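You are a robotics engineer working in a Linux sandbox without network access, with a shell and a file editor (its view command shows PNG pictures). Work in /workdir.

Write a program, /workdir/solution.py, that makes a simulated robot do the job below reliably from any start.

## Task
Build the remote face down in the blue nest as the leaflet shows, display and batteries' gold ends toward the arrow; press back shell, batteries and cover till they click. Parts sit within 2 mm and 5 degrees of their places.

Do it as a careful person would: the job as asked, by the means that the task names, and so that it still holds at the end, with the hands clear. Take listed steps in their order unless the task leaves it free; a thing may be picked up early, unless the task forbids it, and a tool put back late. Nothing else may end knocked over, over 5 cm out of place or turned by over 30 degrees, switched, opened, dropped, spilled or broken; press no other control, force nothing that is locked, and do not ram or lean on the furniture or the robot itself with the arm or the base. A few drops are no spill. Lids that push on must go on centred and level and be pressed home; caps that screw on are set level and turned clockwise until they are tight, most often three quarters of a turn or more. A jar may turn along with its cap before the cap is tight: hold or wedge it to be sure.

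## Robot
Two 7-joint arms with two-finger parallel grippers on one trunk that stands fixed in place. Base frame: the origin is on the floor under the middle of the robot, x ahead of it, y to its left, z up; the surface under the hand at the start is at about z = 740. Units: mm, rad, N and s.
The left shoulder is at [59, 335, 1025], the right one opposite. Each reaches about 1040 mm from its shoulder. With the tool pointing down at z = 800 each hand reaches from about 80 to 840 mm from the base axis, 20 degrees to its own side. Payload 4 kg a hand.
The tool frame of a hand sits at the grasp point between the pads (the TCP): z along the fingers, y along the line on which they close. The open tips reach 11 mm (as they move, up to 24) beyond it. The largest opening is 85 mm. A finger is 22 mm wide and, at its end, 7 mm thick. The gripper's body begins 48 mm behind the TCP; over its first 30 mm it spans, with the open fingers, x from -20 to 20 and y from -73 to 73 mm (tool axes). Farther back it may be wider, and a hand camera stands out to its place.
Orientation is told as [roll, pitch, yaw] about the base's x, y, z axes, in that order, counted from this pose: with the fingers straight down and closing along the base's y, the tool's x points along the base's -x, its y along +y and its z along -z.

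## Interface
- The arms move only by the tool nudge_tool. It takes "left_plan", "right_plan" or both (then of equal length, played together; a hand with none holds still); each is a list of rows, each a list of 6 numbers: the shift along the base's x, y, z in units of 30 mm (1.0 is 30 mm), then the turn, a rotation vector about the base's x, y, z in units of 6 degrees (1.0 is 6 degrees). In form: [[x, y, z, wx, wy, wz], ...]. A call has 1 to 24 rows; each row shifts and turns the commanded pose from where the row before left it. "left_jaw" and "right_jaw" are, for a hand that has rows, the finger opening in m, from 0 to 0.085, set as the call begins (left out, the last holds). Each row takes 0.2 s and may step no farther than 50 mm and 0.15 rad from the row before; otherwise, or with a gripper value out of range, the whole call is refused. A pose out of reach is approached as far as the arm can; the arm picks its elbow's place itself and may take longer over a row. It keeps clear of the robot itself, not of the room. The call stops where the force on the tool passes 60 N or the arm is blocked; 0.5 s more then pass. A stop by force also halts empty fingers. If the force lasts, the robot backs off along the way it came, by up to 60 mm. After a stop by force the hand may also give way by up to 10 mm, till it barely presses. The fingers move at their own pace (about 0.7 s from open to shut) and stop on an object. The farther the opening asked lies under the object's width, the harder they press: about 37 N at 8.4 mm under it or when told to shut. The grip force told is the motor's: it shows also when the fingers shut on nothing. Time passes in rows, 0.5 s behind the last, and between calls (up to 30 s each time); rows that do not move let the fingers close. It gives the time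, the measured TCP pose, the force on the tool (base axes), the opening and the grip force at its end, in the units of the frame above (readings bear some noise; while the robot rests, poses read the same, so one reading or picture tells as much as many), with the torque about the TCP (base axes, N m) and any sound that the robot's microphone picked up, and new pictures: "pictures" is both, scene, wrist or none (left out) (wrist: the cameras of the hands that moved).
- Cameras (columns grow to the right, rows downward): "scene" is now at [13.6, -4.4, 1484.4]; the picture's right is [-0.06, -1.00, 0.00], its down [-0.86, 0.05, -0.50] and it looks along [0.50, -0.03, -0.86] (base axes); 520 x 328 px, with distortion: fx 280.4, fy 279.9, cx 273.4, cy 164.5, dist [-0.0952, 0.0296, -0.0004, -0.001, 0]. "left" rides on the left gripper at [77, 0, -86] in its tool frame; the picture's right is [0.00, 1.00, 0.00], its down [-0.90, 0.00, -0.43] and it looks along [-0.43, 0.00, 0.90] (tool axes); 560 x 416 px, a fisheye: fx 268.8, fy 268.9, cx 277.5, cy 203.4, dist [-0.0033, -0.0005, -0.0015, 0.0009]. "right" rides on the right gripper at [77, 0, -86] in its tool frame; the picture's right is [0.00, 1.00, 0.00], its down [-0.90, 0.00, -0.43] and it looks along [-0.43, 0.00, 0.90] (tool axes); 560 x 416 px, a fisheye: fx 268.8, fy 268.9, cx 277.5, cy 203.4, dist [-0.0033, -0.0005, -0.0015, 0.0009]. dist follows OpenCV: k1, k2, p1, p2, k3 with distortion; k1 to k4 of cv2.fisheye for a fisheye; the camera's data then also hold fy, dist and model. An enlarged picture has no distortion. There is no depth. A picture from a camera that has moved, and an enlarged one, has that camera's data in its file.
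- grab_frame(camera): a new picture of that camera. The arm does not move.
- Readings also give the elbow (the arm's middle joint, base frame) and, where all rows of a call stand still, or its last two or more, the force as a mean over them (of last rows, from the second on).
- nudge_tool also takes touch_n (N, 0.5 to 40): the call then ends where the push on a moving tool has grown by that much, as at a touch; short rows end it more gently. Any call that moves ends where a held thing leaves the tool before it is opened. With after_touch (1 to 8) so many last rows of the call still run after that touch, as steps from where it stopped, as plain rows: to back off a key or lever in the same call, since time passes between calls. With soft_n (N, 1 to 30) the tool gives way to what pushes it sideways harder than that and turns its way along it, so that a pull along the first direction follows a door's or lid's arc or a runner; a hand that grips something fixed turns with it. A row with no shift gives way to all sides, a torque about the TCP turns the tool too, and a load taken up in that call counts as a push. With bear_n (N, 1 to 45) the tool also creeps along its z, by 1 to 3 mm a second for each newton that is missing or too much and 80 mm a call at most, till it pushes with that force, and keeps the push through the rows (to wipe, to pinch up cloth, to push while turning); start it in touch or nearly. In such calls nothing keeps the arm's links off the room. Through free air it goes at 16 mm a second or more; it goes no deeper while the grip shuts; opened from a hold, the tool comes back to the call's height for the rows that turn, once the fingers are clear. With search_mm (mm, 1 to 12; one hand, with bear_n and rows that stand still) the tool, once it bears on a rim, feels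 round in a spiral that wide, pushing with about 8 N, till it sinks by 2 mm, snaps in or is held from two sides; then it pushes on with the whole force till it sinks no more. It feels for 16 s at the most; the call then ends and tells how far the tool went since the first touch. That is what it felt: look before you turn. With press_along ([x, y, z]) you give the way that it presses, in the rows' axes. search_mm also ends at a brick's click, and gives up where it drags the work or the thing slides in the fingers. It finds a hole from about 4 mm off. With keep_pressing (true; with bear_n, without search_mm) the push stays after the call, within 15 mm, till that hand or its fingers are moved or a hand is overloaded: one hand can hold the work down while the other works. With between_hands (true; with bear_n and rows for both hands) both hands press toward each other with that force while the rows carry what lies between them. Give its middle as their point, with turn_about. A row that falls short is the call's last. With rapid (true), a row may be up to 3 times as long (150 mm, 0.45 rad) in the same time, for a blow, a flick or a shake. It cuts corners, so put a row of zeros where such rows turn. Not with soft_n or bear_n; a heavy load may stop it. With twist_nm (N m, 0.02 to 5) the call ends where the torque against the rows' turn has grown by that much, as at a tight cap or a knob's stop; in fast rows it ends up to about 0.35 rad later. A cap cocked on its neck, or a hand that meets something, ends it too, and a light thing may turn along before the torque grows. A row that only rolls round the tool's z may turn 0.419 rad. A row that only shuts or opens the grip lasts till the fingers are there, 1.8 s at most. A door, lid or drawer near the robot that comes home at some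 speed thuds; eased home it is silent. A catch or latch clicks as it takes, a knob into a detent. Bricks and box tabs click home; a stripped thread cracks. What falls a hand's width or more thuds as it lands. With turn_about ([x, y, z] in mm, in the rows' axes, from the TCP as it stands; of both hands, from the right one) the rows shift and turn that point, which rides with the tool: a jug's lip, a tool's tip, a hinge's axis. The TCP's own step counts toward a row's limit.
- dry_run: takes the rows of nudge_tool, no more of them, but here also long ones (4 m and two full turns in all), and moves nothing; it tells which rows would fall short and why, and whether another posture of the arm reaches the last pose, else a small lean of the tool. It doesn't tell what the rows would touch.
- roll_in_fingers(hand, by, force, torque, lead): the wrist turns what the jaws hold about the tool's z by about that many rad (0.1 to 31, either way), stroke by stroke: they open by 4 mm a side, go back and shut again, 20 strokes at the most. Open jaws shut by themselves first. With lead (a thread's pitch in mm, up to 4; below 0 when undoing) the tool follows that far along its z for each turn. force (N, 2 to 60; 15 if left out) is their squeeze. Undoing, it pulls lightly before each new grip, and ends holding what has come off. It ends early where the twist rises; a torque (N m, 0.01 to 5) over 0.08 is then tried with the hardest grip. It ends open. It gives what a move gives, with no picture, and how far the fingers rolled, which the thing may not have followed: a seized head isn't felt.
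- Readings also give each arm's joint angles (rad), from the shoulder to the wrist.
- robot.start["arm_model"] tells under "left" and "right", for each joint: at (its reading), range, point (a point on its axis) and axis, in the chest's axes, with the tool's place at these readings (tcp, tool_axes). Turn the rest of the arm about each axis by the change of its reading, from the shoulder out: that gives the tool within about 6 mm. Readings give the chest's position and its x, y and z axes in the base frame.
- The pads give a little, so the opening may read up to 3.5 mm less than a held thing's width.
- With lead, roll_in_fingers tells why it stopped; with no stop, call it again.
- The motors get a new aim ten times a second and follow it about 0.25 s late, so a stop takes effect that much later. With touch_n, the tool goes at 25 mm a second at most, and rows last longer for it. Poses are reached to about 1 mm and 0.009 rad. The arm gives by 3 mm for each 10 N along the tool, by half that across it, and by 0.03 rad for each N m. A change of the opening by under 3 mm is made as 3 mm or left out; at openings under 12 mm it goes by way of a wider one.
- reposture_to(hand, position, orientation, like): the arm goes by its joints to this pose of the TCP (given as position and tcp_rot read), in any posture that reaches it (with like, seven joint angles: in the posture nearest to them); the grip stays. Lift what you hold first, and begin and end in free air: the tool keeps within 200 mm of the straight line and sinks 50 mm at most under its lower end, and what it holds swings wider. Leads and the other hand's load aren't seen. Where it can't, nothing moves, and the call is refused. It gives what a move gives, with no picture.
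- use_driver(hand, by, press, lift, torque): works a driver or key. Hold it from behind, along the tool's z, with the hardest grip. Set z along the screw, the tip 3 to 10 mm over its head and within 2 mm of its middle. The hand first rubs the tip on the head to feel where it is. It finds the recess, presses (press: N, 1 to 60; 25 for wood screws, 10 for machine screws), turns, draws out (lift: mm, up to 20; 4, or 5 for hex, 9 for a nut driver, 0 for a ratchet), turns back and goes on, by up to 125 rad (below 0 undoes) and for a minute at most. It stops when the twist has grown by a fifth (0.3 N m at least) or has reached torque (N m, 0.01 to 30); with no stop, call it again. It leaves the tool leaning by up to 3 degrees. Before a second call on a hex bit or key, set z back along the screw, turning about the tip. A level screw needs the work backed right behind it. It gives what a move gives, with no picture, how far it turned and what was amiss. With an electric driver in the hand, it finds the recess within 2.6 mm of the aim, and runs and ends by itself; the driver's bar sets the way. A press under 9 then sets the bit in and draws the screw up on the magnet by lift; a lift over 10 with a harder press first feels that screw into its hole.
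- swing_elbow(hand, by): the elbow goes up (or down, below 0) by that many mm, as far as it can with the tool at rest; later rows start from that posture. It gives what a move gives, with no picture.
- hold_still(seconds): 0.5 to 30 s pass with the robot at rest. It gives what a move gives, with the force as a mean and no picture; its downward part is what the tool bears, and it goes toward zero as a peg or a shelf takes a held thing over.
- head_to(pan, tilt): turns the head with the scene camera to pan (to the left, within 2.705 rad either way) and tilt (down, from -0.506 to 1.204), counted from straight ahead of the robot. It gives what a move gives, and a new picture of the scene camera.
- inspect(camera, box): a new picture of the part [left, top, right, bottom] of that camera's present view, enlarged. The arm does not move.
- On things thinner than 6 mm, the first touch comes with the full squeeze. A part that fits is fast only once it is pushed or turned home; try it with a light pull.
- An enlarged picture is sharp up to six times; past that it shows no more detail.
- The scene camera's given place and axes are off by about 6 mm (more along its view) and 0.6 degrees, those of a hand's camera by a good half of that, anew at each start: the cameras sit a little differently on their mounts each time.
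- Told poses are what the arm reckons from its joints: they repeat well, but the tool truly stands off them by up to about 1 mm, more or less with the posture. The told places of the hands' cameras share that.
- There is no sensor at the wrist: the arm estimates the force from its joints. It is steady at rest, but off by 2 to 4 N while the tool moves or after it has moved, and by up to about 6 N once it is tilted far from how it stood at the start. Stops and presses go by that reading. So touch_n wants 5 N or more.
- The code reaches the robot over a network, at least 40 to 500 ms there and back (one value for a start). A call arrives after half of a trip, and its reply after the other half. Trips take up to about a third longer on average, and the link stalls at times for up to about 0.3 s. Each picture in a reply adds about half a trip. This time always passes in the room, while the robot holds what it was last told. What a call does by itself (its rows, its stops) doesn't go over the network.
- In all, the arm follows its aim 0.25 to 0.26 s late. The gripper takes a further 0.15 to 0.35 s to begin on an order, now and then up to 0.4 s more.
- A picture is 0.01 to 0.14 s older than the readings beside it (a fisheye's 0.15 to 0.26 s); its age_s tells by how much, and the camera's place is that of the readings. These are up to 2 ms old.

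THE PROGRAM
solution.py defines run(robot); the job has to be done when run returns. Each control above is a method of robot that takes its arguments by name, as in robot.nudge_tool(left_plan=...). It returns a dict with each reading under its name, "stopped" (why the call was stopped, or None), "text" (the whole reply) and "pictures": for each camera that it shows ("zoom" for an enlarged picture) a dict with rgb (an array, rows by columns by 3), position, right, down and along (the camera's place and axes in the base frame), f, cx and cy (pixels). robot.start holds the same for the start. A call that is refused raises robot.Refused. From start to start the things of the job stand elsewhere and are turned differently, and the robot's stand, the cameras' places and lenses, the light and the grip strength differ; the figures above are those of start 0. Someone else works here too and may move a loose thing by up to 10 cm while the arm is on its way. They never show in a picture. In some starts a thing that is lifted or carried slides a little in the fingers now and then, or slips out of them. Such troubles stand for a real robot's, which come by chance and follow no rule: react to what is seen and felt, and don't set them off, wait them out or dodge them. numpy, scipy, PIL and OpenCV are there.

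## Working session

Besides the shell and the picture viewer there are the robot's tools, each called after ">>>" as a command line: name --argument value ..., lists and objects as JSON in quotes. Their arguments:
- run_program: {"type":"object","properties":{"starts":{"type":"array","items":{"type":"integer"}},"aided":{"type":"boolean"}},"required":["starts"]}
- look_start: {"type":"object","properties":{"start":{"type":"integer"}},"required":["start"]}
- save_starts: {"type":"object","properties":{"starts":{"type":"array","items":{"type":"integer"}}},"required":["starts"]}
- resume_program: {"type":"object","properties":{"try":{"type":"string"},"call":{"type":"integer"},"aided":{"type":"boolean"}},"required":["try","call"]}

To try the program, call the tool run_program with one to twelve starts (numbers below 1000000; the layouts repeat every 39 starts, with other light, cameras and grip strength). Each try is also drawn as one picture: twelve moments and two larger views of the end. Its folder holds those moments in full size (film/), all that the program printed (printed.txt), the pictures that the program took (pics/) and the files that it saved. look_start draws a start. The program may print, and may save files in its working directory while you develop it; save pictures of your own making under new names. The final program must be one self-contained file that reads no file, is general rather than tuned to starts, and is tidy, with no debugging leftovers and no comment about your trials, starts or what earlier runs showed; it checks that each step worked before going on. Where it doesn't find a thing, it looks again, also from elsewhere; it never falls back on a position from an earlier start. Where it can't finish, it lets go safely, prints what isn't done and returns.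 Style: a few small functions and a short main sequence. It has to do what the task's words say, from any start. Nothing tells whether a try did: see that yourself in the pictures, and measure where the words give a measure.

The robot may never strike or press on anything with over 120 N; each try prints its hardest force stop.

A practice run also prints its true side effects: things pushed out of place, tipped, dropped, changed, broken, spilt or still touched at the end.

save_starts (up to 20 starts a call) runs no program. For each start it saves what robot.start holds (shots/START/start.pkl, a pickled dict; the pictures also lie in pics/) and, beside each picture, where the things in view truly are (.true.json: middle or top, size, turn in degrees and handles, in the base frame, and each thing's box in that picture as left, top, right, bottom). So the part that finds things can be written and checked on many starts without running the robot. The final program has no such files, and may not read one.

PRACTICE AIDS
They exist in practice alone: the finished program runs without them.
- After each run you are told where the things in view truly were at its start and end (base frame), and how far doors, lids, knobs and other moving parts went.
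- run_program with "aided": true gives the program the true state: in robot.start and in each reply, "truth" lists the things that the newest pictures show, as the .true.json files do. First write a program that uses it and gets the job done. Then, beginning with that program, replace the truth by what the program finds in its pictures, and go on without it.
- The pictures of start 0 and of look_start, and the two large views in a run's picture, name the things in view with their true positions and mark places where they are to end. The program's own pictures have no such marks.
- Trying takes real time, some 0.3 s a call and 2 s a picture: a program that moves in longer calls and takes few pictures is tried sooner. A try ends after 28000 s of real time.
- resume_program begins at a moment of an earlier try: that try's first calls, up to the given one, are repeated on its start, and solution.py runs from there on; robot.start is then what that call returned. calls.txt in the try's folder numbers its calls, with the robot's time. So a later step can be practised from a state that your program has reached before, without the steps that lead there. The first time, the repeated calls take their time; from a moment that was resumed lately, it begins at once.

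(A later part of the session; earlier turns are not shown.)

```bash
cd /workdir && cat src/5_task.py
```

```text
# ---------------------------------------------------------------- handling parts


@dataclass(eq=False)
class Grasp:
    """hand: the hand's pose in the part's frame."""
    arm: Arm
    hand: np.ndarray
    width: float
    cost: float = 0.0


def grip_pose(shape, grip, lean, roll=0.0):
    """The hand's pose in the part's frame, with both fingertips down at the best level."""
    x, y, yaw, width = grip
    hand = pose(x, y, 0, yaw) @ pose(roll=roll) @ pose(pitch=lean) @ pose(-np.clip(lean / 2, -8, 8), 0, tip(width) - 3)
    ends = carried(hand, fingertips(width, width))[:, 2].reshape(2, 4, -1)[:, 0]
    return raised(hand, shape.hold[0] - ends.min(1).max())


def grasps(bench, part, leans=(0, 12, -12, 22, -22, 32, -32)):
    """The ways to take the part where it lies, the best first."""
    found = []
    for grip in part.shape.grips:
        slope = six(part.pose @ pose(yaw=grip[2]))[5]
        for lean, roll in product(leans, (0, -slope / 2, -slope) if abs(slope) > 3 else (0,)):
            hand = part.pose @ grip_pose(part.shape, grip, lean, roll)
            rise = max(0, bench.clash(carried(hand, fingertips(grip[3], grip[3] + 6)), part))
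            hand = inv(part.pose) @ raised(hand, rise)
            cost = 8 * (rise / np.ptp(part.shape.hold)) ** 2 + norm(grip[:2]) / 40
            cost += 2 * (lean / 30) ** 2 + 3 * (roll / 8) ** 2
            cost += sum(6 * np.exp(-norm(six(inv(hand) @ tried)) / 20) for tried in part.failed)
            found += [Grasp(arm, hand, grip[3], cost + bench.strain(arm, part.pose @ hand)) for arm in bench.arms]
    return sorted((grasp for grasp in found if grasp.cost < np.inf), key=lambda grasp: grasp.cost)


def setting_cost(bench, part, grasp, goal, drop=0.0):
    """How awkward it is to set the part down at the goal with that grasp."""
    hand = goal @ grasp.hand
    fingers = np.split(carried(hand, fingertips(grasp.width, grasp.width + 5)), 2)
    least, most = sorted(max(0, bench.clash(finger, part)) for finger in fingers)
    return bench.strain(grasp.arm, hand) + most / 2 + 6 * max(0, most - drop) + 10 * max(0, most - least - 0.8)


def pick(bench, part, grasp):
    """Grips the part, after a last look from right above it."""
    arm = grasp.arm
    part.failed.append(grasp.hand)
    bench.travel(arm, raised(part.pose @ grasp.hand, 40), grasp.width + 22)
    view = arm.look(part.pose[:3, 3], 2 * max(part.shape.size) + 40)
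    seen, agreement = best_fit([view], part.shape, part.pose, (1, 1, 0.1, 1, 0.1, 0.1))
    if agreement < 0.35:
        raise Setback(f'the {part.name} has moved')
    hand = seen @ grasp.hand
    arm.move(raised(hand, 28), opening=grasp.width + 6, rest=3)
    arm.move(raised(hand, 14), raised(hand, -0.7 * min(3, len(part.failed))), step=4, touch_n=7)
    arm.move(opening=grasp.width - (4 if grasp.width > 15 else 8), rest=5)
    if abs(arm.opening - grasp.width + 0.3) > 2:
        let_go(arm, grasp.width + 6)
        raise Setback(f'the grip on the {part.name} missed')
    bench.held = part, grasp
    part.failed.pop()
    held = inv(arm.pose) @ seen
    grasp.hand = inv(pose(y=-carried(held, [*grasp.hand[:2, 3], 0])[1]) @ held)


def carry(bench, goal, height):
    """Lifts the held part gently and brings it over the goal."""
    _, grasp = bench.held
    grasp.arm.move(raised(grasp.arm.aim, 12), step=4)
    bench.travel(grasp.arm, raised(goal @ grasp.hand, height))


def let_go(arm, opening):
    arm.move(opening=opening, rest=4)
    arm.move(raised(arm.aim, 15), step=5)


def release(bench, goal):
    part, grasp = bench.held
    part.pose, bench.held = goal, None
    let_go(grasp.arm, grasp.width + 5)


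def lower(bench, goal):
    """Lowers the held part onto the goal and lets go. Fingers that land first are eased off before they open."""
    _, grasp = bench.held
    arm, hand = grasp.arm, goal @ grasp.hand
    arm.move(raised(hand, -3), step=2, touch_n=6)
    if arm.pose[2, 3] > hand[2, 3] + 2:
        arm.move(raised(hand, arm.pose[2, 3] - hand[2, 3] + 1))
    release(bench, goal)


def slot_in(bench, goal):
    """Lowers the held window into its slot; where it meets the rim, lifts it and tries a little to the side.
    The hand is eased off before it opens, as a push on the very end of the shell would tip it."""
    part, grasp = bench.held
    for x, y in [(0, 0)] + sorted(product((0, 0.6, -0.6, 1.2, -1.2), (0, 0.7, -0.7)), key=norm):
        hand = pose(x, y) @ goal @ grasp.hand
        for _ in range(2):
            grasp.arm.move(raised(hand, 4.5), step=4, rest=2)
        grasp.arm.move(raised(hand, -2), step=2, touch_n=6)
        height = grasp.arm.pose[2, 3] - hand[2, 3]
        if height < 1.3:
            grasp.arm.move(raised(hand, height), step=2, touch_n=6)
            return release(bench, goal)
    raise Setback(f'the {part.name} did not go into its slot')


def measure_grip(bench):
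    """Sees how the held part sits in the fingers. Gives the view, with the part blanked."""
    part, grasp = bench.held
    shape, guess = part.shape, grasp.arm.pose @ inv(grasp.hand)
    along, aside, _ = abs(carried(inv(grasp.hand), shape.edges[:, :3])).T
    squash = 1 - abs(grasp.hand[:2, 1]) * max(0, 1 - grasp.arm.opening / grasp.width) * (shape is KEYPAD)
    view = grasp.arm.look(guess[:3, 3], 200)
    free = ((along > 16) | (aside < grasp.width / 2 - 0.7)) & view.shows(carried(guess, shape.edges[:, [0, 1, 3]]))
    shape = replace(shape, edges=shape.edges[free] * [*squash, 1, 1, 1, 1, 1])
    sway, bob = shape.sway / 8, min(4, max(shape.size) / 15)
    seen, agreement = fit([view], shape, guess, (2, 1.2, 0.7, 0.5), (1.5, 0.7, 0.3, 1.5, sway, sway / 2))
    slid, better = fit([view], shape, guess, (8, 5, 3, 2, 1.2, 0.7, 0.5), (6, 2, bob, 8, 6 * sway, 2 * sway))
    if better > agreement + 0.15:
        seen, agreement = slid, better
    if agreement < 0.3:
        raise Setback(f'the {part.name} is not in the fingers as it should be')
    grasp.hand = inv(seen) @ view.hand
    view.blank(shape, seen)
    return view


def insert(bench, seat):
    """Brings the held part over its seat, lines it up by sight and sets it in."""
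    part, grasp = bench.held
    goal = raised(seat, part.proud)
    carry(bench, goal, 26)
    for height in (11, 8):
        goal = raised(inv(drift(bench, [measure_grip(bench)])) @ seat, part.proud)
        if setting_cost(bench, part, grasp, goal, part.drop + 2) > 25:
            raise Setback(f'the {part.name} cannot be set in as it is held')
        grasp.arm.move(raised(goal @ grasp.hand, height), step=8, rest=2)
    (slot_in if part.shape in WINDOWS else lower)(bench, goal)


def free_spots(bench, part, room, yaws=(0, 90, -90, 180)):
    """Level poses on the bare table before the trays, with that much room at the part's sides."""
    length, width, _ = np.add(part.shape.size, (22, room, 0))
    outline = np.array(spots(np.linspace(-length, length, 15), np.linspace(-width, width, 13), 0.5))
    poses = [pose(bench.nest[0, 3] + x, y, TABLE, yaw)
             for x, y, yaw in product(range(-305, -120, 35), range(-315, 316, 35), yaws)]
    return [raised(T, -part.shape.underside[0, 2]) for T in poses if bench.clash(carried(T, outline), part) < 0]


def best_way(bench, part, options, goals, drop=0.0, worth=lambda goal: 0):
    """The cost, grasp and goal that go best together."""
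    ways = [(grasp.cost + setting_cost(bench, part, grasp, goal, drop) + worth(goal), grasp, goal)
            for grasp, goal in product(options, goals)]
    return min(ways, key=lambda way: way[0], default=(np.inf, None, None))


def remoteness(goal):
    return norm(goal[:2, 3] - [450, 0]) / 150 + abs(six(goal)[3]) / 90


def set_aside(bench, part, goals=None, worth=remoteness):
    """Moves the part, or the one in the fingers, to one of the goals or any free spot that both arms reach."""
    options = [bench.held[1]] if bench.held else grasps(bench, part)[:8]
    for room in (22, 15, 8):
        nearest = sorted(goals or free_spots(bench, part, room), key=worth)[:60]
        cost, grasp, goal = best_way(bench, part, options, nearest, 6, worth)
        if cost < np.inf:
            break
        goals = None
    else:
        raise Setback(f'there is no way to move the {part.name} aside')
    if not bench.held:
        pick(bench, part, grasp)
    carry(bench, goal, 22)
    lower(bench, goal)


def can_slide_out(bench, part):
    """Whether the part lies flat on the table among the fixtures, with a free way toward the robot."""
    x, _, z = carried(inv(bench.nest), part.pose[:3, 3])
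    way = np.vstack([carried(pose(-shift) @ part.pose, 0.8 * part.shape.underside) for shift in (15, 30, 45)])
    return x > -150 and z < -8 and part.shape is not WINDOW and bench.clash(way, part) < 2.5


def fetch(bench, part):
    """Takes the part to its seat; or, if no grasp suits both places, to a spot from where one will."""
    options = grasps(bench, part)
    if norm(bench.offset(part, part.pose)[:3]) < 5 and not any(grasp.cost < 8 + 8 * part.coaxed for grasp in options):
        part.coaxed += 1
        return slide(bench, part, part.pose @ inv(pose(*bench.offset(part, part.pose))))
    if not any(grasp.cost < 5 for grasp in options) and can_slide_out(bench, part):
        return slide(bench, part, pose(-45) @ part.pose)
    seats = bench.seats(part)
    cost, grasp, goal = best_way(bench, part, options, [raised(seat, part.proud) for seat in seats], part.drop)
    if not options or cost > options[0].cost + 12:
        return set_aside(bench, part)
    pick(bench, part, grasp)
    insert(bench, raised(goal, -part.proud))


def reach_to_press(bench, point):
    """Brings the shut fingertips of the handier arm over a point. Gives that arm and its pose at the point."""
    ways = [(arm, pose(*point) @ grip_pose(RIM, (0, 0, yaw, 0), lean)) for arm in bench.arms
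            for yaw in six(bench.shell)[3] + np.array([0, 180]) for lean in (0, 12, -12, 22, -22, 32, -32)]
    arm, hand = min(ways, key=lambda way: bench.strain(*way) + way[0].distance(way[1]) / 800)
    bench.travel(arm, raised(hand, 25), 0)
    arm.move(raised(hand, 5), step=10, rest=2)
    return arm, hand


def press(bench, part):
    arm, hand = reach_to_press(bench, carried(part.pose, [0, 0, part.shape.size[2]]))
    clicks = arm.clicks
    arm.move(raised(hand, -38), step=2, touch_n=36)
    arm.move(raised(hand, 15), step=6)
    part.clicked |= arm.clicks > clicks
    part.pose = raised(part.pose, -part.proud) if part.clicked else part.pose


def slide(bench, part, goal, x=0):
    """Slides a part to the goal under the fingertips, which bear on it at that x."""
    patch = carried(part.pose, spots((x - 10, x, x + 10), (-6, 0, 6), 0))
    arm, hand = reach_to_press(bench, patch.mean(0) + [0, 0, bench.clash(patch)])
    arm.move(raised(hand, -8), step=2, touch_n=7)
    pressing = raised(arm.aim, -2.5)
    arm.move(pressing, level(goal) @ inv(level(part.pose)) @ pressing, step=0.7, rest=2, touch_n=20)
    arm.move(raised(arm.aim, 20), step=4)
    part.pose = goal


def best_swing(bench, part):
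    """The cost, grasp and goal with which the fallen window is best stood up where it lies."""
    def roomy(grasp):
        hand, lane = part.pose @ grasp.hand, list(product([32], range(-70, 71, 20), range(40, 161, 20)))
        return bench.strain(grasp.arm, hand) < 9 and bench.clash(carried(hand, lane), part) < 0
    goals = [part.pose @ pose(z=5.7, pitch=pitch) @ pose(z=-2) for pitch in (83, -83)]
    return best_way(bench, part, filter(roomy, grasps(bench, part, [68])), goals, 1)


def stand_up(bench, part):
    """Takes the fallen window with the hand lying low on its side, swings it upright and sets it down."""
    cost, grasp, goal = best_swing(bench, part)
    if cost > 25:
        part.failed.clear()
        goals = [T for T in free_spots(bench, part, 22, (90, -90)) if best_swing(bench, replace(part, pose=T))[0] < 19]
        return set_aside(bench, part, goals)
    upright = part.pose
    pick(bench, part, grasp)
    carry(bench, goal, 22)
    lower(bench, goal)
    part.shape, part.pose = WINDOW, upright


# ---------------------------------------------------------------- freeing a wedged display
# A thin part (the host) can be caught between the display's glass and its frame. It yields only to a steady push.


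def backings(bench, host, caught):
    """Poses in which the nest and a tray back the host while the display is pushed out of its side: across the mouth
    of the gap between them or, if the display is too near its end for that, aslant with the other end in the gap."""
    length, width, _ = host.shape.size
    end, side = -np.sign(caught[0, 3]), np.sign(caught[1, 3])
    span = end * carried(caught, DISPLAY.underside)[:, 0]
    if span.min() > 13 - length:
        square = pose(yaw=-90 * side) @ pose(-caught[0, 3], -side * (width + 13))
        return [bench.nest @ pose(-94.6, y, -11) @ square for y in (GAP, -GAP)]
    found = []
    for y, depth in product((GAP, -GAP), min(78, length - span.max() - 11) - np.array([0, 4, 8, 12])):
        slant = np.degrees(np.arcsin(min(1, 51.5 / np.hypot(depth, 2 * width))) - np.arctan2(2 * width, depth))
        corner = bench.nest @ pose(-94.6, y + 25.75 * end * side, -11, 90 - end * (90 + side * slant))
        found.append(corner @ pose(end * (depth - length), -side * width))
    return found


def brace(bench, host, display, caught):
    """Takes the host to a backing, or first clears a part away from there."""
    lane = spots(caught[0, 3] + np.arange(-24, 25, 6), np.sign(caught[1, 3]) * np.arange(-60, 151, 5), 0)
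    loose = [other for other in bench.others(host, display) if not other.done]

    def covers(shape, T, goal):
        return sunk(carried(goal, [*host.shape.underside, *lane]), T, shape.boxes, 10) > -999

    def blockers(goal):
        return [other for other in loose if covers(other.shape, other.pose, goal)]
    goals = backings(bench, host, caught)
    goal = min(goals, key=lambda goal: len(blockers(goal)) + norm(goal[:2, 3] - [450, 0]) / 1000)
    for other in blockers(goal)[:1]:
        locate(bench, other)
        if other in blockers(goal):
            set_aside(bench, other, [T for T in free_spots(bench, other, 22) if not covers(other.shape, T, goal)])
        return
    goals = [other for other in goals if norm(other[:2, 3] - goal[:2, 3]) < 30]
    set_aside(bench, host, goals, lambda other: norm(other[:2, 3] - goal[:2, 3]) / 4)


def footholds(bench, host, caught):
    """Hand poses and openings at which the fingertips stand on the host right behind the display: shut at the middle of
    an edge that lies square, else astride the hindmost corner. The hand leans the way that it is to push."""
    frame = pose(*caught[:2, 3], host.shape.boxes[0, 4], 90 * np.sign(caught[1, 3]))
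    x, y, _ = carried(inv(frame) @ caught, np.array(rect(-22, 22, -19, 19, 0, 0, ANY, 0, 0.25))[:, :3]).T
    square = abs((six(caught)[3] + 45) % 90 - 45) < 10
    for depth in (0,) if square else (4, 6, 8, 10, 12, 14, 1.5):
        chord = np.zeros(1) if square else y[x < x.min() + depth]
        middle, opening = (chord.min() + chord.max()) / 2, 0 if square else min(np.ptp(chord) + 2, 32)
        met = x[abs(abs(y - middle) - opening / 2 - 3.5) < 4.4].min()
        hand = frame @ pose(met - 4.2, middle, 3, 0, 22) @ pose(-8, 0, tip(opening) - 3)
        tips = carried(hand, fingertips(opening, opening))
        if all(abs(sunk(tips, np.eye(4), host.shape.boxes, rim)) < 0.5 for rim in (0.5, -0.5)):
            yield from ((host.pose @ hand @ pose(yaw=yaw), opening) for yaw in (0, 180))


def lean_on(bench, arm, way):
    """Pushes steadily for some minutes, till what resists gives way or moves no more. The arm yields like a spring,
    so the lead of its aim sets the force."""
    start, gone, loaded, free = arm.aim, 0.0, [], False
    while not free and len(loaded) < 20 and (len(loaded) < 5 or gone > loaded[-5] + 0.5):
        lead = gone + 28
        if arm.move(pose(*way * lead) @ start, step=1.5, touch_n=40)['stopped']:
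            break
        force = arm.read(bench.robot.hold_still(seconds=20 if loaded else 1))[arm.name + '_wrist_force']
        start, gone = raised(start, np.clip((force[2] - 10) / 2, -1, 3)), (arm.pose - start)[:3, 3] @ way
        free = gone > (lead - 6 if loaded else 40)
        if loaded or gone < lead - 12:
            loaded.append(gone)
    relaxed = pose(*way * ((arm.pose - start)[:3, 3] @ way - 3)) @ start
    for _ in range(2):
        arm.move(relaxed, step=2, rest=2, touch_n=40)


def push_out(bench, host, caught):
    """Pushes the display sideways off the host."""
    holds = list(footholds(bench, host, caught))[:2]
    ways = [(arm, *hold) for hold, arm in product(holds, bench.arms) if bench.strain(arm, hold[0]) < np.inf]
    if not ways:
        return set_aside(bench, host, free_spots(bench, host, 45))
    arm, hand, opening = min(ways, key=lambda way: bench.strain(*way[:2]))
    bench.travel(arm, raised(hand, 25), opening)
    arm.move(raised(hand, 7), step=8, rest=2)
    arm.move(raised(hand, -4), step=2, touch_n=6)
    arm.move(raised(arm.aim, -6), step=2, touch_n=40)
    lean_on(bench, arm, level(host.pose)[:3, 1] * np.sign(caught[1, 3]))
    arm.move(raised(arm.aim, 25), step=4, touch_n=40)


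def work_loose(bench, host, display, caught):
    """Looks whether the display has stayed with the host. If so, takes the next step to get it out."""
    locate(bench, host)
    if not examine(bench, display, host.pose @ caught):
        locate(bench, display)
    caught = inv(host.pose) @ display.pose
    bench.wedge = (host, display, caught) if tangled(host, display) and caught[2, 3] > -3.5 else None
    if not bench.wedge:
        return
    if any((abs(six(inv(goal) @ host.pose)) < [10, 20, 1.5, 10, 3, 3]).all() for goal in backings(bench, host, caught)):
        push_out(bench, host, caught)
    else:
        brace(bench, host, display, caught)


def untangle(bench, host, display):
    """Lifts the host away from the display."""
    bench.wedge = host, display, inv(host.pose) @ display.pose
    set_aside(bench, host, free_spots(bench, host, 45))


# ---------------------------------------------------------------- the job


def lies_on(a, b):
    """Whether a part lies on another."""
    points = carried(inv(b.pose) @ a.pose, a.shape.underside)
    within = (abs(points[:, :2]) < np.subtract(b.shape.size[:2], 1)).all(1)
    return within.any() and points[within, 2].mean() > b.shape.underside[0, 2] + 1


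def tangled(host, display):
    """Whether a thin part may be caught in the display."""
    points = carried(inv(host.pose) @ display.pose, display.shape.underside)
    within = (abs(points[:, :2]) < np.subtract(host.shape.size[:2], 1)).all(1)
    return display.shape is DISPLAY and host.shape in (FRONT, BOARD) and within.any()


def on_nest(bench, part):
    return (abs(carried(inv(bench.nest) @ part.pose, part.shape.underside)[:, :2]) < [84, 38]).all(1).any()


def rides(part, shell):
    return shell.shape is FRONT and norm(six(inv(shell.pose @ part.seat) @ part.pose)[:4]) < 3


def in_the_way(bench, part):
    """A loose part that lies on the nest or on this part or is tangled with it, if there is one."""
    for other in bench.others(part):
        hinders = on_nest(bench, other) or lies_on(other, part) or tangled(other, part) or tangled(part, other)
        if hinders and not other.done and not rides(other, part):
            return other
    return None


def clear_away(bench, part, blocker):
    locate(bench, blocker)
    if in_the_way(bench, part) is not blocker:
        return
    if tangled(part, blocker):
        untangle(bench, part, blocker)
    elif tangled(blocker, part):
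        untangle(bench, blocker, part)
    else:
        set_aside(bench, blocker)


def resting(bench, part):
    """Whether the part lies on its seat, ready to be pressed."""
    x, y, z, yaw, pitch, roll = bench.offset(part, part.pose)
    straight = abs(yaw) < 4 + 2 * part.shape.rolls and np.hypot(pitch, roll) < 12
    return straight and np.hypot(x, y) < 2.2 and z < part.proud + 2.5


def seated(bench, part):
    x, y, z, yaw, pitch, roll = bench.offset(part, part.pose)
    if part.proud:
        return part.clicked and resting(bench, part) and z < part.proud / 2 + 1.5
    return np.hypot(x, y) < 1.8 and -2.5 < z < 1.3 and abs(yaw) < 3.5 and np.hypot(pitch, roll) < 4.2


def ready_for(bench, part):
    """Looks whether what the part is to cover is still in its seat."""
    covered = [other for other in bench.parts if other.shape in part.covers]
    for other in covered:
        other.done = examine(bench, other, other.pose) and seated(bench, other)
    return all(other.done for other in covered)


def settle(bench, part):
    """Presses a part on the nest home or sets it in anew. If that will not do, takes it off to see under it."""
    part.settled += 1
    if (part.covers or part.proud) and not part.clicked and part.settled % 4 == 0:
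        set_aside(bench, part)
    elif part.proud and resting(bench, part):
        press(bench, part)
    else:
        fetch(bench, part)


def advance(bench, part):
    """Looks at the part and takes the next action that brings it nearer to its seat."""
    locate(bench, part)
    blocker = in_the_way(bench, part)
    if blocker:
        clear_away(bench, part, blocker)
    elif part.shape is FALLEN_WINDOW:
        stand_up(bench, part)
    elif seated(bench, part):
        part.done = True
        if part.shape in (FRONT, BACK):
            bench.set_shell(part.pose)
    elif on_nest(bench, part):
        settle(bench, part)
    elif ready_for(bench, part):
        fetch(bench, part)


def recover(bench):
    """After a setback, puts down what is still held and frees the hands."""
    if bench.held:
        part, grasp = bench.held
        part.failed.append(grasp.hand)
        grasp.arm.move(rest=3)
        if grasp.arm.opening > grasp.width - 2.5:
            return set_aside(bench, part)
        x, y, _, yaw, _, _ = six(grasp.arm.pose @ inv(grasp.hand))
        part.pose, bench.held = pose(x, y, TABLE + 6, yaw), None


def attempt(bench, action, *things):
    """Runs an action. Tells whether it went through."""
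    try:
        action(bench, *things)
    except (Setback, bench.robot.Refused, ValueError) as setback:
        print('Setback:', setback)
        return False
    return True


def build(bench):
    if not any(attempt(bench, take_stock, shift) for shift in (0, 45, -45)):
        raise Hopeless('not everything was found')
    tries = Counter()
    while part := next((part for part in bench.parts if not part.done), None):
        step = (work_loose, *bench.wedge) if bench.wedge else (advance, part)
        tries[step[:2]] += 1
        if tries[step[:2]] > (30 if bench.wedge else 14):
            raise Hopeless('the display would not come loose' if bench.wedge else f'the {part.name} would not go in')
        if attempt(bench, recover):
            attempt(bench, *step)


def withdraw(bench):
    """Lets go of what is still held and takes the hands away."""
    if not attempt(bench, recover) and bench.held:
        _, grasp = bench.held
        below = grasp.arm.aim @ inv(grasp.hand)
        attempt(bench, lower, raised(below, TABLE - below[2, 3]))
    for arm in bench.arms if bench.nest is not None else ():
        attempt(bench, Bench.park, arm)


def run(robot):
    bench = Bench(robot)
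    try:
        build(bench)
    except Hopeless as reason:
        print('Giving up:', reason)
    withdraw(bench)
    missing = [part.name for part in bench.parts if not part.done]
    print('Not in place: ' + ', '.join(missing) if missing else 'The remote is built.')
```

```bash
cd /workdir && cat src/4_bench.py
```

```text
# ---------------------------------------------------------------- the bench


@dataclass(eq=False)
class Part:
    """seat: its place in the front shell's frame. proud: how much higher it rests until it is pressed home.
    drop: how far above its seat the fingers may have to stop. covers: the shapes that it hides or shuts in.
    pose: where it was last seen."""
    name: str
    shape: Shape
    seat: np.ndarray
    proud: float = 0.0
    drop: float = 0.0
    covers: tuple = ()
    pose: np.ndarray = None
    done: bool = False
    clicked: bool = False
    coaxed: int = 0
    settled: int = 0
    viewpoint: np.ndarray = 0
    failed: list = field(default_factory=list)


class Bench:
    """What is known of the room, and the ways of the arms through it. shell: where the front shell sits or is to sit.
    held: the part in the fingers and its grasp. wedge: a part that may be caught in the display, the display and its
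    pose in that part's frame."""

    def __init__(self, robot):
        self.robot, self.arms = robot, [Arm(robot, 'left'), Arm(robot, 'right')]
        self.nest = self.leaflet = self.shell = self.held = self.wedge = None
        self.parts = [
            Part('front shell', FRONT, pose()),
            Part('display', DISPLAY, pose(45.5, 0, 0.7), drop=4),
            Part('keypad', KEYPAD, pose(-13, 0, -0.9), drop=5),
            Part('infrared window', WINDOW, pose(72.3, 0, 2)),
            Part('circuit board', BOARD, pose(-1, 0, 5), covers=(DISPLAY, KEYPAD, WINDOW)),
            Part('back shell', BACK, pose(0, 0, 4.6), proud=2, covers=(WINDOW, BOARD)),
            Part('first battery', BATTERY, pose(-46, 12, 14), proud=5),
            Part('second battery', BATTERY, pose(-46, -12, 14), proud=5),
            Part('battery cover', COVER, pose(-45, 0, 15.2), proud=2, covers=(BATTERY,))]

    def other(self, arm):
        return self.arms[arm is self.arms[0]]

    def others(self, *parts):
        return [other for other in self.parts if other not in parts and other.pose is not None]

    def seats(self, part):
        return [self.shell @ part.seat @ pose(yaw=yaw) for yaw in ((0, 180) if part.shape.twin else (0,))]

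    def offset(self, part, T):
        """How a pose lies relative to the part's seat: x, y, z, yaw, pitch and roll."""
        return min((six(inv(seat) @ T) for seat in self.seats(part)), key=lambda off: abs(off[3]))

    def set_shell(self, T):
        x, y, _, yaw, _, _ = six(T)
        self.shell = pose(x, y, self.nest[2, 3], yaw)

    def clash(self, points, *parts):
        """How far the points would have to rise to clear all but those parts."""
        near = [other for other in self.others(*parts) if norm(points[:, :2] - other.pose[:2, 3], axis=1).min() < 85]
        depths = [sunk(points, other.pose, other.shape.boxes) for other in near]
        return max([sunk(points, self.nest, FIXTURES), *depths])

    def intrusion(self, T):
        """How far a hand reaches into the leaflet; below 0 if it is clear."""
        x, y, z = carried(inv(self.leaflet) @ T, np.r_[BULK, spots((-4, 4), (-45, 45), -15)]).T
        return np.min([x - LEAFLET_SLOPE * z, 215 - abs(y), 265 - z], axis=0).max()

    def parking(self, arm):
        return pose(370, 280 * arm.side + self.nest[1, 3] / 2, 1020, 20 * arm.side)

    def strain(self, arm, T):
        """How awkward a pose is for an arm; infinite if it cannot take it."""
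        bulk = carried(T, BULK)
        apart = norm(bulk[:, :2] - self.parking(self.other(arm))[:2, 3] + [30, 0], axis=1).min()
        if not arm.reaches(T) or apart < 150 or sunk(bulk, self.nest, FIXTURES, 5) > -8:
            return np.inf
        intrusion, wall = self.intrusion(T), 615 - arm.side * (arm.elbow(T)[1] - self.nest[1, 3])
        if intrusion > -10 or wall < 70 or not (10 < arm.bend(T) < 110 or arm.side * T[1, 2] > 0.85):
            return np.inf
        tight = max(0, intrusion + 35) / 5 + max(0, 130 - wall) / 15 + max(0, norm(arm.wrist(T)) - 690) / 50
        return (tilt(T) / 30) ** 2 + tight - arm.side * T[1, 3] / 1000

    def roomy(self, arm, T):
        """The nearest pose from which the hand can turn all the way round."""
        (x, y, z), (far, middle) = cruising(T)[:3, 3], self.nest[:2, 3]
        out = np.array([min(x, far - 40), np.clip(y, middle - 330, middle + 330)]) - arm.shoulder[:2]
        swing = 310 * np.sin(np.radians(tilt(T)))
        out *= np.clip(norm(out), min(320 + swing, 510), max(700 - swing, 510)) / norm(out)
        return pose(*(arm.shoulder[:2] + out), z, *six(T)[3:])

    def travel(self, arm, T, opening=None, alone=True):
        """Goes up, across and down to a pose, with the other arm out of the way."""
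        if alone:
            self.park(self.other(arm))
        if arm.awry:
            clear = self.roomy(arm, arm.aim)
            arm.move(cruising(arm.aim), raised(clear, max(0, CRUISE + 80 - clear[2, 3])), step=20, touch_n=30)
            arm.unfold()
        start, end = arm.unwound(cruising(arm.aim)), arm.unwound(cruising(T))
        straight = (pose(*way) for way in np.linspace(start, end, 20))
        grazing = self.leaflet is not None and max(map(self.intrusion, straight)) > -10
        detour = [self.roomy(arm, arm.aim), self.roomy(arm, T)] if grazing or abs(end[3] - start[3]) > 25 else []
        arm.move(cruising(arm.aim), *detour, cruising(T), T, opening=opening, rest=2)

    def park(self, arm):
        if norm(arm.aim[:3, 3] - self.parking(arm)[:3, 3]) > 10:
            self.travel(arm, self.parking(arm), alone=False)


# ---------------------------------------------------------------- finding things


def plans_of(bench, views):
    """The views from above, for the part of the table that the leaflet does not hide."""
    def allowed(eye, points):
        shear = [[1, 0, 0], [0, 1, 0], [-LEAFLET_SLOPE, 0, 1]]
        eye, ends = carried(inv(bench.leaflet), eye) @ shear, carried(inv(bench.leaflet), points) @ shear
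        crossing = eye + (ends - eye) * eye[0] / np.minimum(eye[0] - ends[..., :1], -1)
        hidden = (ends[..., 0] > 0) & (abs(crossing[..., 1]) < 215) & (crossing[..., 2] < 275)
        return ~hidden & (abs(points[..., :2] - bench.nest[:2, 3]) < [390, 600]).all(-1)
    return [Plan(view, allowed) for view in views]


def spot_nest(bench):
    """A first idea of where the nest is, from the head."""
    for pan in (0.0, 0.3, -0.3):
        bench.robot.head_to(pan=pan, tilt=0.87)
        view = View(bench.robot.inspect(camera='scene', box=[150, 44, 390, 284])['pictures']['zoom'])
        for score, T in Plan(view, lambda eye, points: points[..., 0] < 820).search(NEST, 1):
            if score > 0.4:
                bench.nest = pose(*T[:3, 3])
                return
    raise Setback('the nest was not found')


def overlook(bench, arm, point, turn=15):
    """A wide view from high above a point of the table."""
    out = point - arm.shoulder[:2]
    out *= np.clip(norm(out), 300, 580) / norm(out)
    camera = pose(*(out + arm.shoulder[:2]), TABLE + 350, np.degrees(np.arctan2(out[1], out[0])) + turn * arm.side)
    bench.travel(arm, camera @ pose(77, 0, -86), 85)
    return arm.look(carried(camera, [110, 0, -350]), 460)


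def survey(bench, shift=0):
    return [overlook(bench, arm, bench.nest[:2, 3] + [x + shift, (y + shift) * arm.side])
            for arm in bench.arms for x, y in ((-190, 330), (-10, 330), (-10, 110), (-190, 110))]


def spot_leaflet(bench, views):
    """Finds the middle of the leaflet's foot, by the white within its outline."""
    feet = [bench.nest @ pose(x, y, -12, yaw)
            for x, y, yaw in product(range(80, 230, 7), range(-192, 193, 12), range(-21, 22, 3))]

    def whiteness(inset):
        rim = spots([inset], range(-200, 201, 20), max(0, inset) / LEAFLET_SLOPE)
        rim += [(z * LEAFLET_SLOPE, (210 - inset) * side, z) for z in range(10, 135, 13) for side in (1, -1)]
        points = np.array([carried(foot, rim) for foot in feet])
        shown = [view.shows(points) for view in views]
        white = sum(sample(colour_share(view.tints, 'white'), view.pixels(points)) * mask
                    for view, mask in zip(views, shown))
        return (white / np.maximum(sum(shown), 1)).mean(1)
    scores = whiteness(4) - whiteness(-7)
    if scores.max() < 0.25:
        raise Setback('the leaflet was not found')
    bench.leaflet = feet[scores.argmax()]


def viewpoint(bench, arm, target, turn, aside, distance=175):
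    """A pose from which the hand's camera looks down at a point, leaning toward the shoulder as far as is needed."""
    out = target - arm.shoulder
    frame = pose(*target, np.degrees(np.arctan2(out[1], out[0])))
    hand = pose(yaw=turn * arm.side) @ pose(77 - 0.22 * distance, aside, distance - 86)
    return min((frame @ pose(pitch=-lean) @ hand for lean in range(0, 41, 4)), key=lambda T: bench.strain(arm, T))


def close_views(bench, part, target, size):
    """Two views of a point from side by side: the easiest to take, but not those that were last taken of the part."""
    ways = []
    for arm, turn, middle in product(bench.arms, (30, 105, 180, 255), (0, 45, -45)):
        poses = [viewpoint(bench, arm, target, turn, middle + aside) for aside in (-42, 42)]
        cost = sum(bench.strain(arm, T) for T in poses) + arm.distance(poses[0]) / 400 + abs(middle) / 45
        ways.append((cost + 2 * (norm(poses[0] - part.viewpoint) < 10), arm, poses))
    cost, arm, poses = min(ways, key=lambda way: way[0])
    part.viewpoint, views = poses[0], []
    for T in poses if cost < np.inf else ():
        bench.travel(arm, T, 85)
        views.append(arm.look(target, size))
    return views


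def measure_nest(bench, plans):
    """Sets both hands' cameras right on the nest, and takes the nest's pose from them."""
    found = candidates(plans, NEST)
    if not found:
        raise Setback('the nest was not found')
    x, y, _, yaw, _, _ = six(found[0][1])
    bench.nest, seen = pose(x, y, TABLE + 12, yaw), []
    for arm in bench.arms:
        views = []
        for turn, aside, distance in ((30, 0, 260), (30, -30, 175), (120, 0, 175), (210, 30, 175), (295, 0, 175)):
            T = viewpoint(bench, arm, bench.nest[:3, 3], turn, aside, distance)
            if bench.strain(arm, T) < np.inf:
                bench.travel(arm, T, 85)
                views.append(arm.look(bench.nest[:3, 3], 230))
        seen.append(calibrate(arm, views, bench.nest))
    bench.nest = bench.shell = seen[0] @ pose(*six(inv(seen[0]) @ seen[1]) / 2)


def overlapped(bench, part, T):
    """The other parts within whose outline the middle of a pose lies."""
    return [other for other in bench.others(part) if sunk(T[None, :3, 3], other.pose, other.shape.boxes) > -999]


def doubtful(bench, part, T):
    """Whether what looks like the part at that pose may well be a piece of another part."""
    astray = norm(bench.offset(part, T)[:2]) > 10
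    return part.shape is not DISPLAY and any(
        not other.done or astray and sunk(T[None, :3, 3], other.pose, other.shape.boxes) > 4
        for other in overlapped(bench, part, T))


def leads(bench, part, plans):
    """Where the plans' views may show the part, the likeliest first: score, shape and pose."""
    found = []
    for shape in (WINDOW, FALLEN_WINDOW) if part.shape in WINDOWS else (part.shape,):
        for score, T in candidates(plans, shape):
            within = overlapped(bench, part, T)
            taken = any(other.shape is shape for other in within)
            if not taken and all(norm(T[:3, 3] - lead[2][:3, 3]) > 8 or lead[1] is not shape for lead in found):
                found.append((score / (2 if within and shape is not DISPLAY else 1), shape, T))
    return sorted((lead for lead in found if lead[0] > 0.12), key=lambda lead: -lead[0])


def drift(bench, views):
    """What to apply to poses from these views so that the nest in them comes to lie on the known one."""
    return bench.nest @ inv(fit(views, NEST, bench.nest, (2, 1.2, 0.7, 0.5), (0.7, 0.7, 0.5, 0.2, 0.1, 0.1))[0])


def examine(bench, part, guess):
    """Looks closely where the part should be. Tells whether it was there."""
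    at_nest = norm(guess[:2, 3] - bench.nest[:2, 3]) < 85
    middle, size = (bench.nest, 230) if at_nest else (guess, 2 * max(part.shape.size) + 70)
    views = close_views(bench, part, middle[:3, 3], size)
    if not views:
        return False
    if at_nest and bench.parts[0].done and part.shape not in (BACK, COVER):
        follow_shell(bench, views)

    def check(shape, T):
        off = bench.offset(part, T)
        seen, T = (IN_PLACE.get(shape, shape), raised(T, max(0, -off[2]))) if norm(off[:4]) < 4 else (shape, T)
        T, agreement = best_fit(views, seen, T, (5, 5, seen.bob, 8, seen.sway, seen.sway))
        buried = soft(sunk(carried(T, shape.underside), bench.nest, FIXTURES, -2) - shape.hollow, 2, 4)
        score = agreement * (0.6 + 0.4 * colour_score(views, seen, T)) * (1 - 0.4 * buried)
        return score * (0.8 if doubtful(bench, part, T) else 1) - seen.least, shape, T
    best = check(part.shape, guess)
    if best[0] < 0.28:
        found = leads(bench, part, plans_of(bench, views))[:4]
        best = max([best] + [check(shape, T) for _, shape, T in found], key=lambda lead: lead[0])
    if best[0] < 0:
        return False
    _, part.shape, part.pose = best
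    if at_nest:
        part.pose = drift(bench, views) @ part.pose
    return True


def follow_shell(bench, views):
    """Updates where the shell sits within the play of the nest. If one end rides on the nest's blocks, it is slid back;
    if it is gone, the work begins anew."""
    front, back = (next(part for part in bench.parts if part.shape is shape) for shape in (FRONT, BACK))
    top, shape = (back, BACK) if back.done else (front, RIM)
    shift = drift(bench, views)
    guess = inv(shift) @ bench.shell @ top.seat
    T, agreement = fit(views, shape, guess, (1.5, 1, 0.7, 0.5), (1, 1, 0.2, 0.6, 0.05, 0.05))
    for pitch in (1.5, -1.5) if agreement < 0.96 and top.coaxed < 5 else ():
        riding, better = best_fit(views, shape, T @ pose(z=2, pitch=pitch), (4, 4, 2, 3, 2, 3))
        off = inv(bench.nest @ top.seat) @ shift @ riding
        if better > max(0.7, agreement + 0.04) and carried(off, shape.underside)[:, 2].max() > 2.8:
            top.pose, top.coaxed, bench.shell = shift @ riding, top.coaxed + 1, bench.nest
            slide(bench, top, bench.nest @ top.seat @ inv(off), 58 * np.sign(off[2, 0]))
            top.pose = bench.nest @ top.seat
            raise Setback('the shell had left its seat')
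    if agreement > 0.38:
        bench.set_shell(shift @ T)
    elif not back.done:
        for part in bench.parts:
            part.pose, part.done = None if part.done and part is not front else part.pose, False
        bench.shell = bench.nest
        raise Setback('the front shell has left the nest')


def locate(bench, part):
    """Finds the part: where it was last seen, else round there, else anywhere on the table."""
    last = part.pose
    if last is not None and examine(bench, part, last):
        return
    part.pose = None
    for shift in (0, 60) if last is None else (None, 0, 60):
        if shift is None:
            arm = min(bench.arms, key=lambda arm: norm(arm.shoulder - last[:3, 3]))
            views = [overlook(bench, arm, last[:2, 3] + [-70, y]) for y in (-50, 50)]
        else:
            views = survey(bench, shift)
        for _, part.shape, T in leads(bench, part, plans_of(bench, views))[:3]:
            if examine(bench, part, T):
                return
    raise Setback(f'the {part.name} was not found')


def take_stock(bench, shift):
    """Finds the nest and all parts."""
    for arm in bench.arms:
        arm.unfold()
    spot_nest(bench)
    views = survey(bench, shift)
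    spot_leaflet(bench, views)
    measure_nest(bench, plans_of(bench, views))
    plans, unsure = plans_of(bench, views), []
    for part in sorted(bench.parts, key=lambda part: -part.shape.size[0]):
        score, part.shape, part.pose = (leads(bench, part, plans) or [(0, part.shape, None)])[0]
        if score < 0.3:
            unsure.append(part)
    for part in unsure:
        with suppress(Setback):
            locate(bench, part)
```

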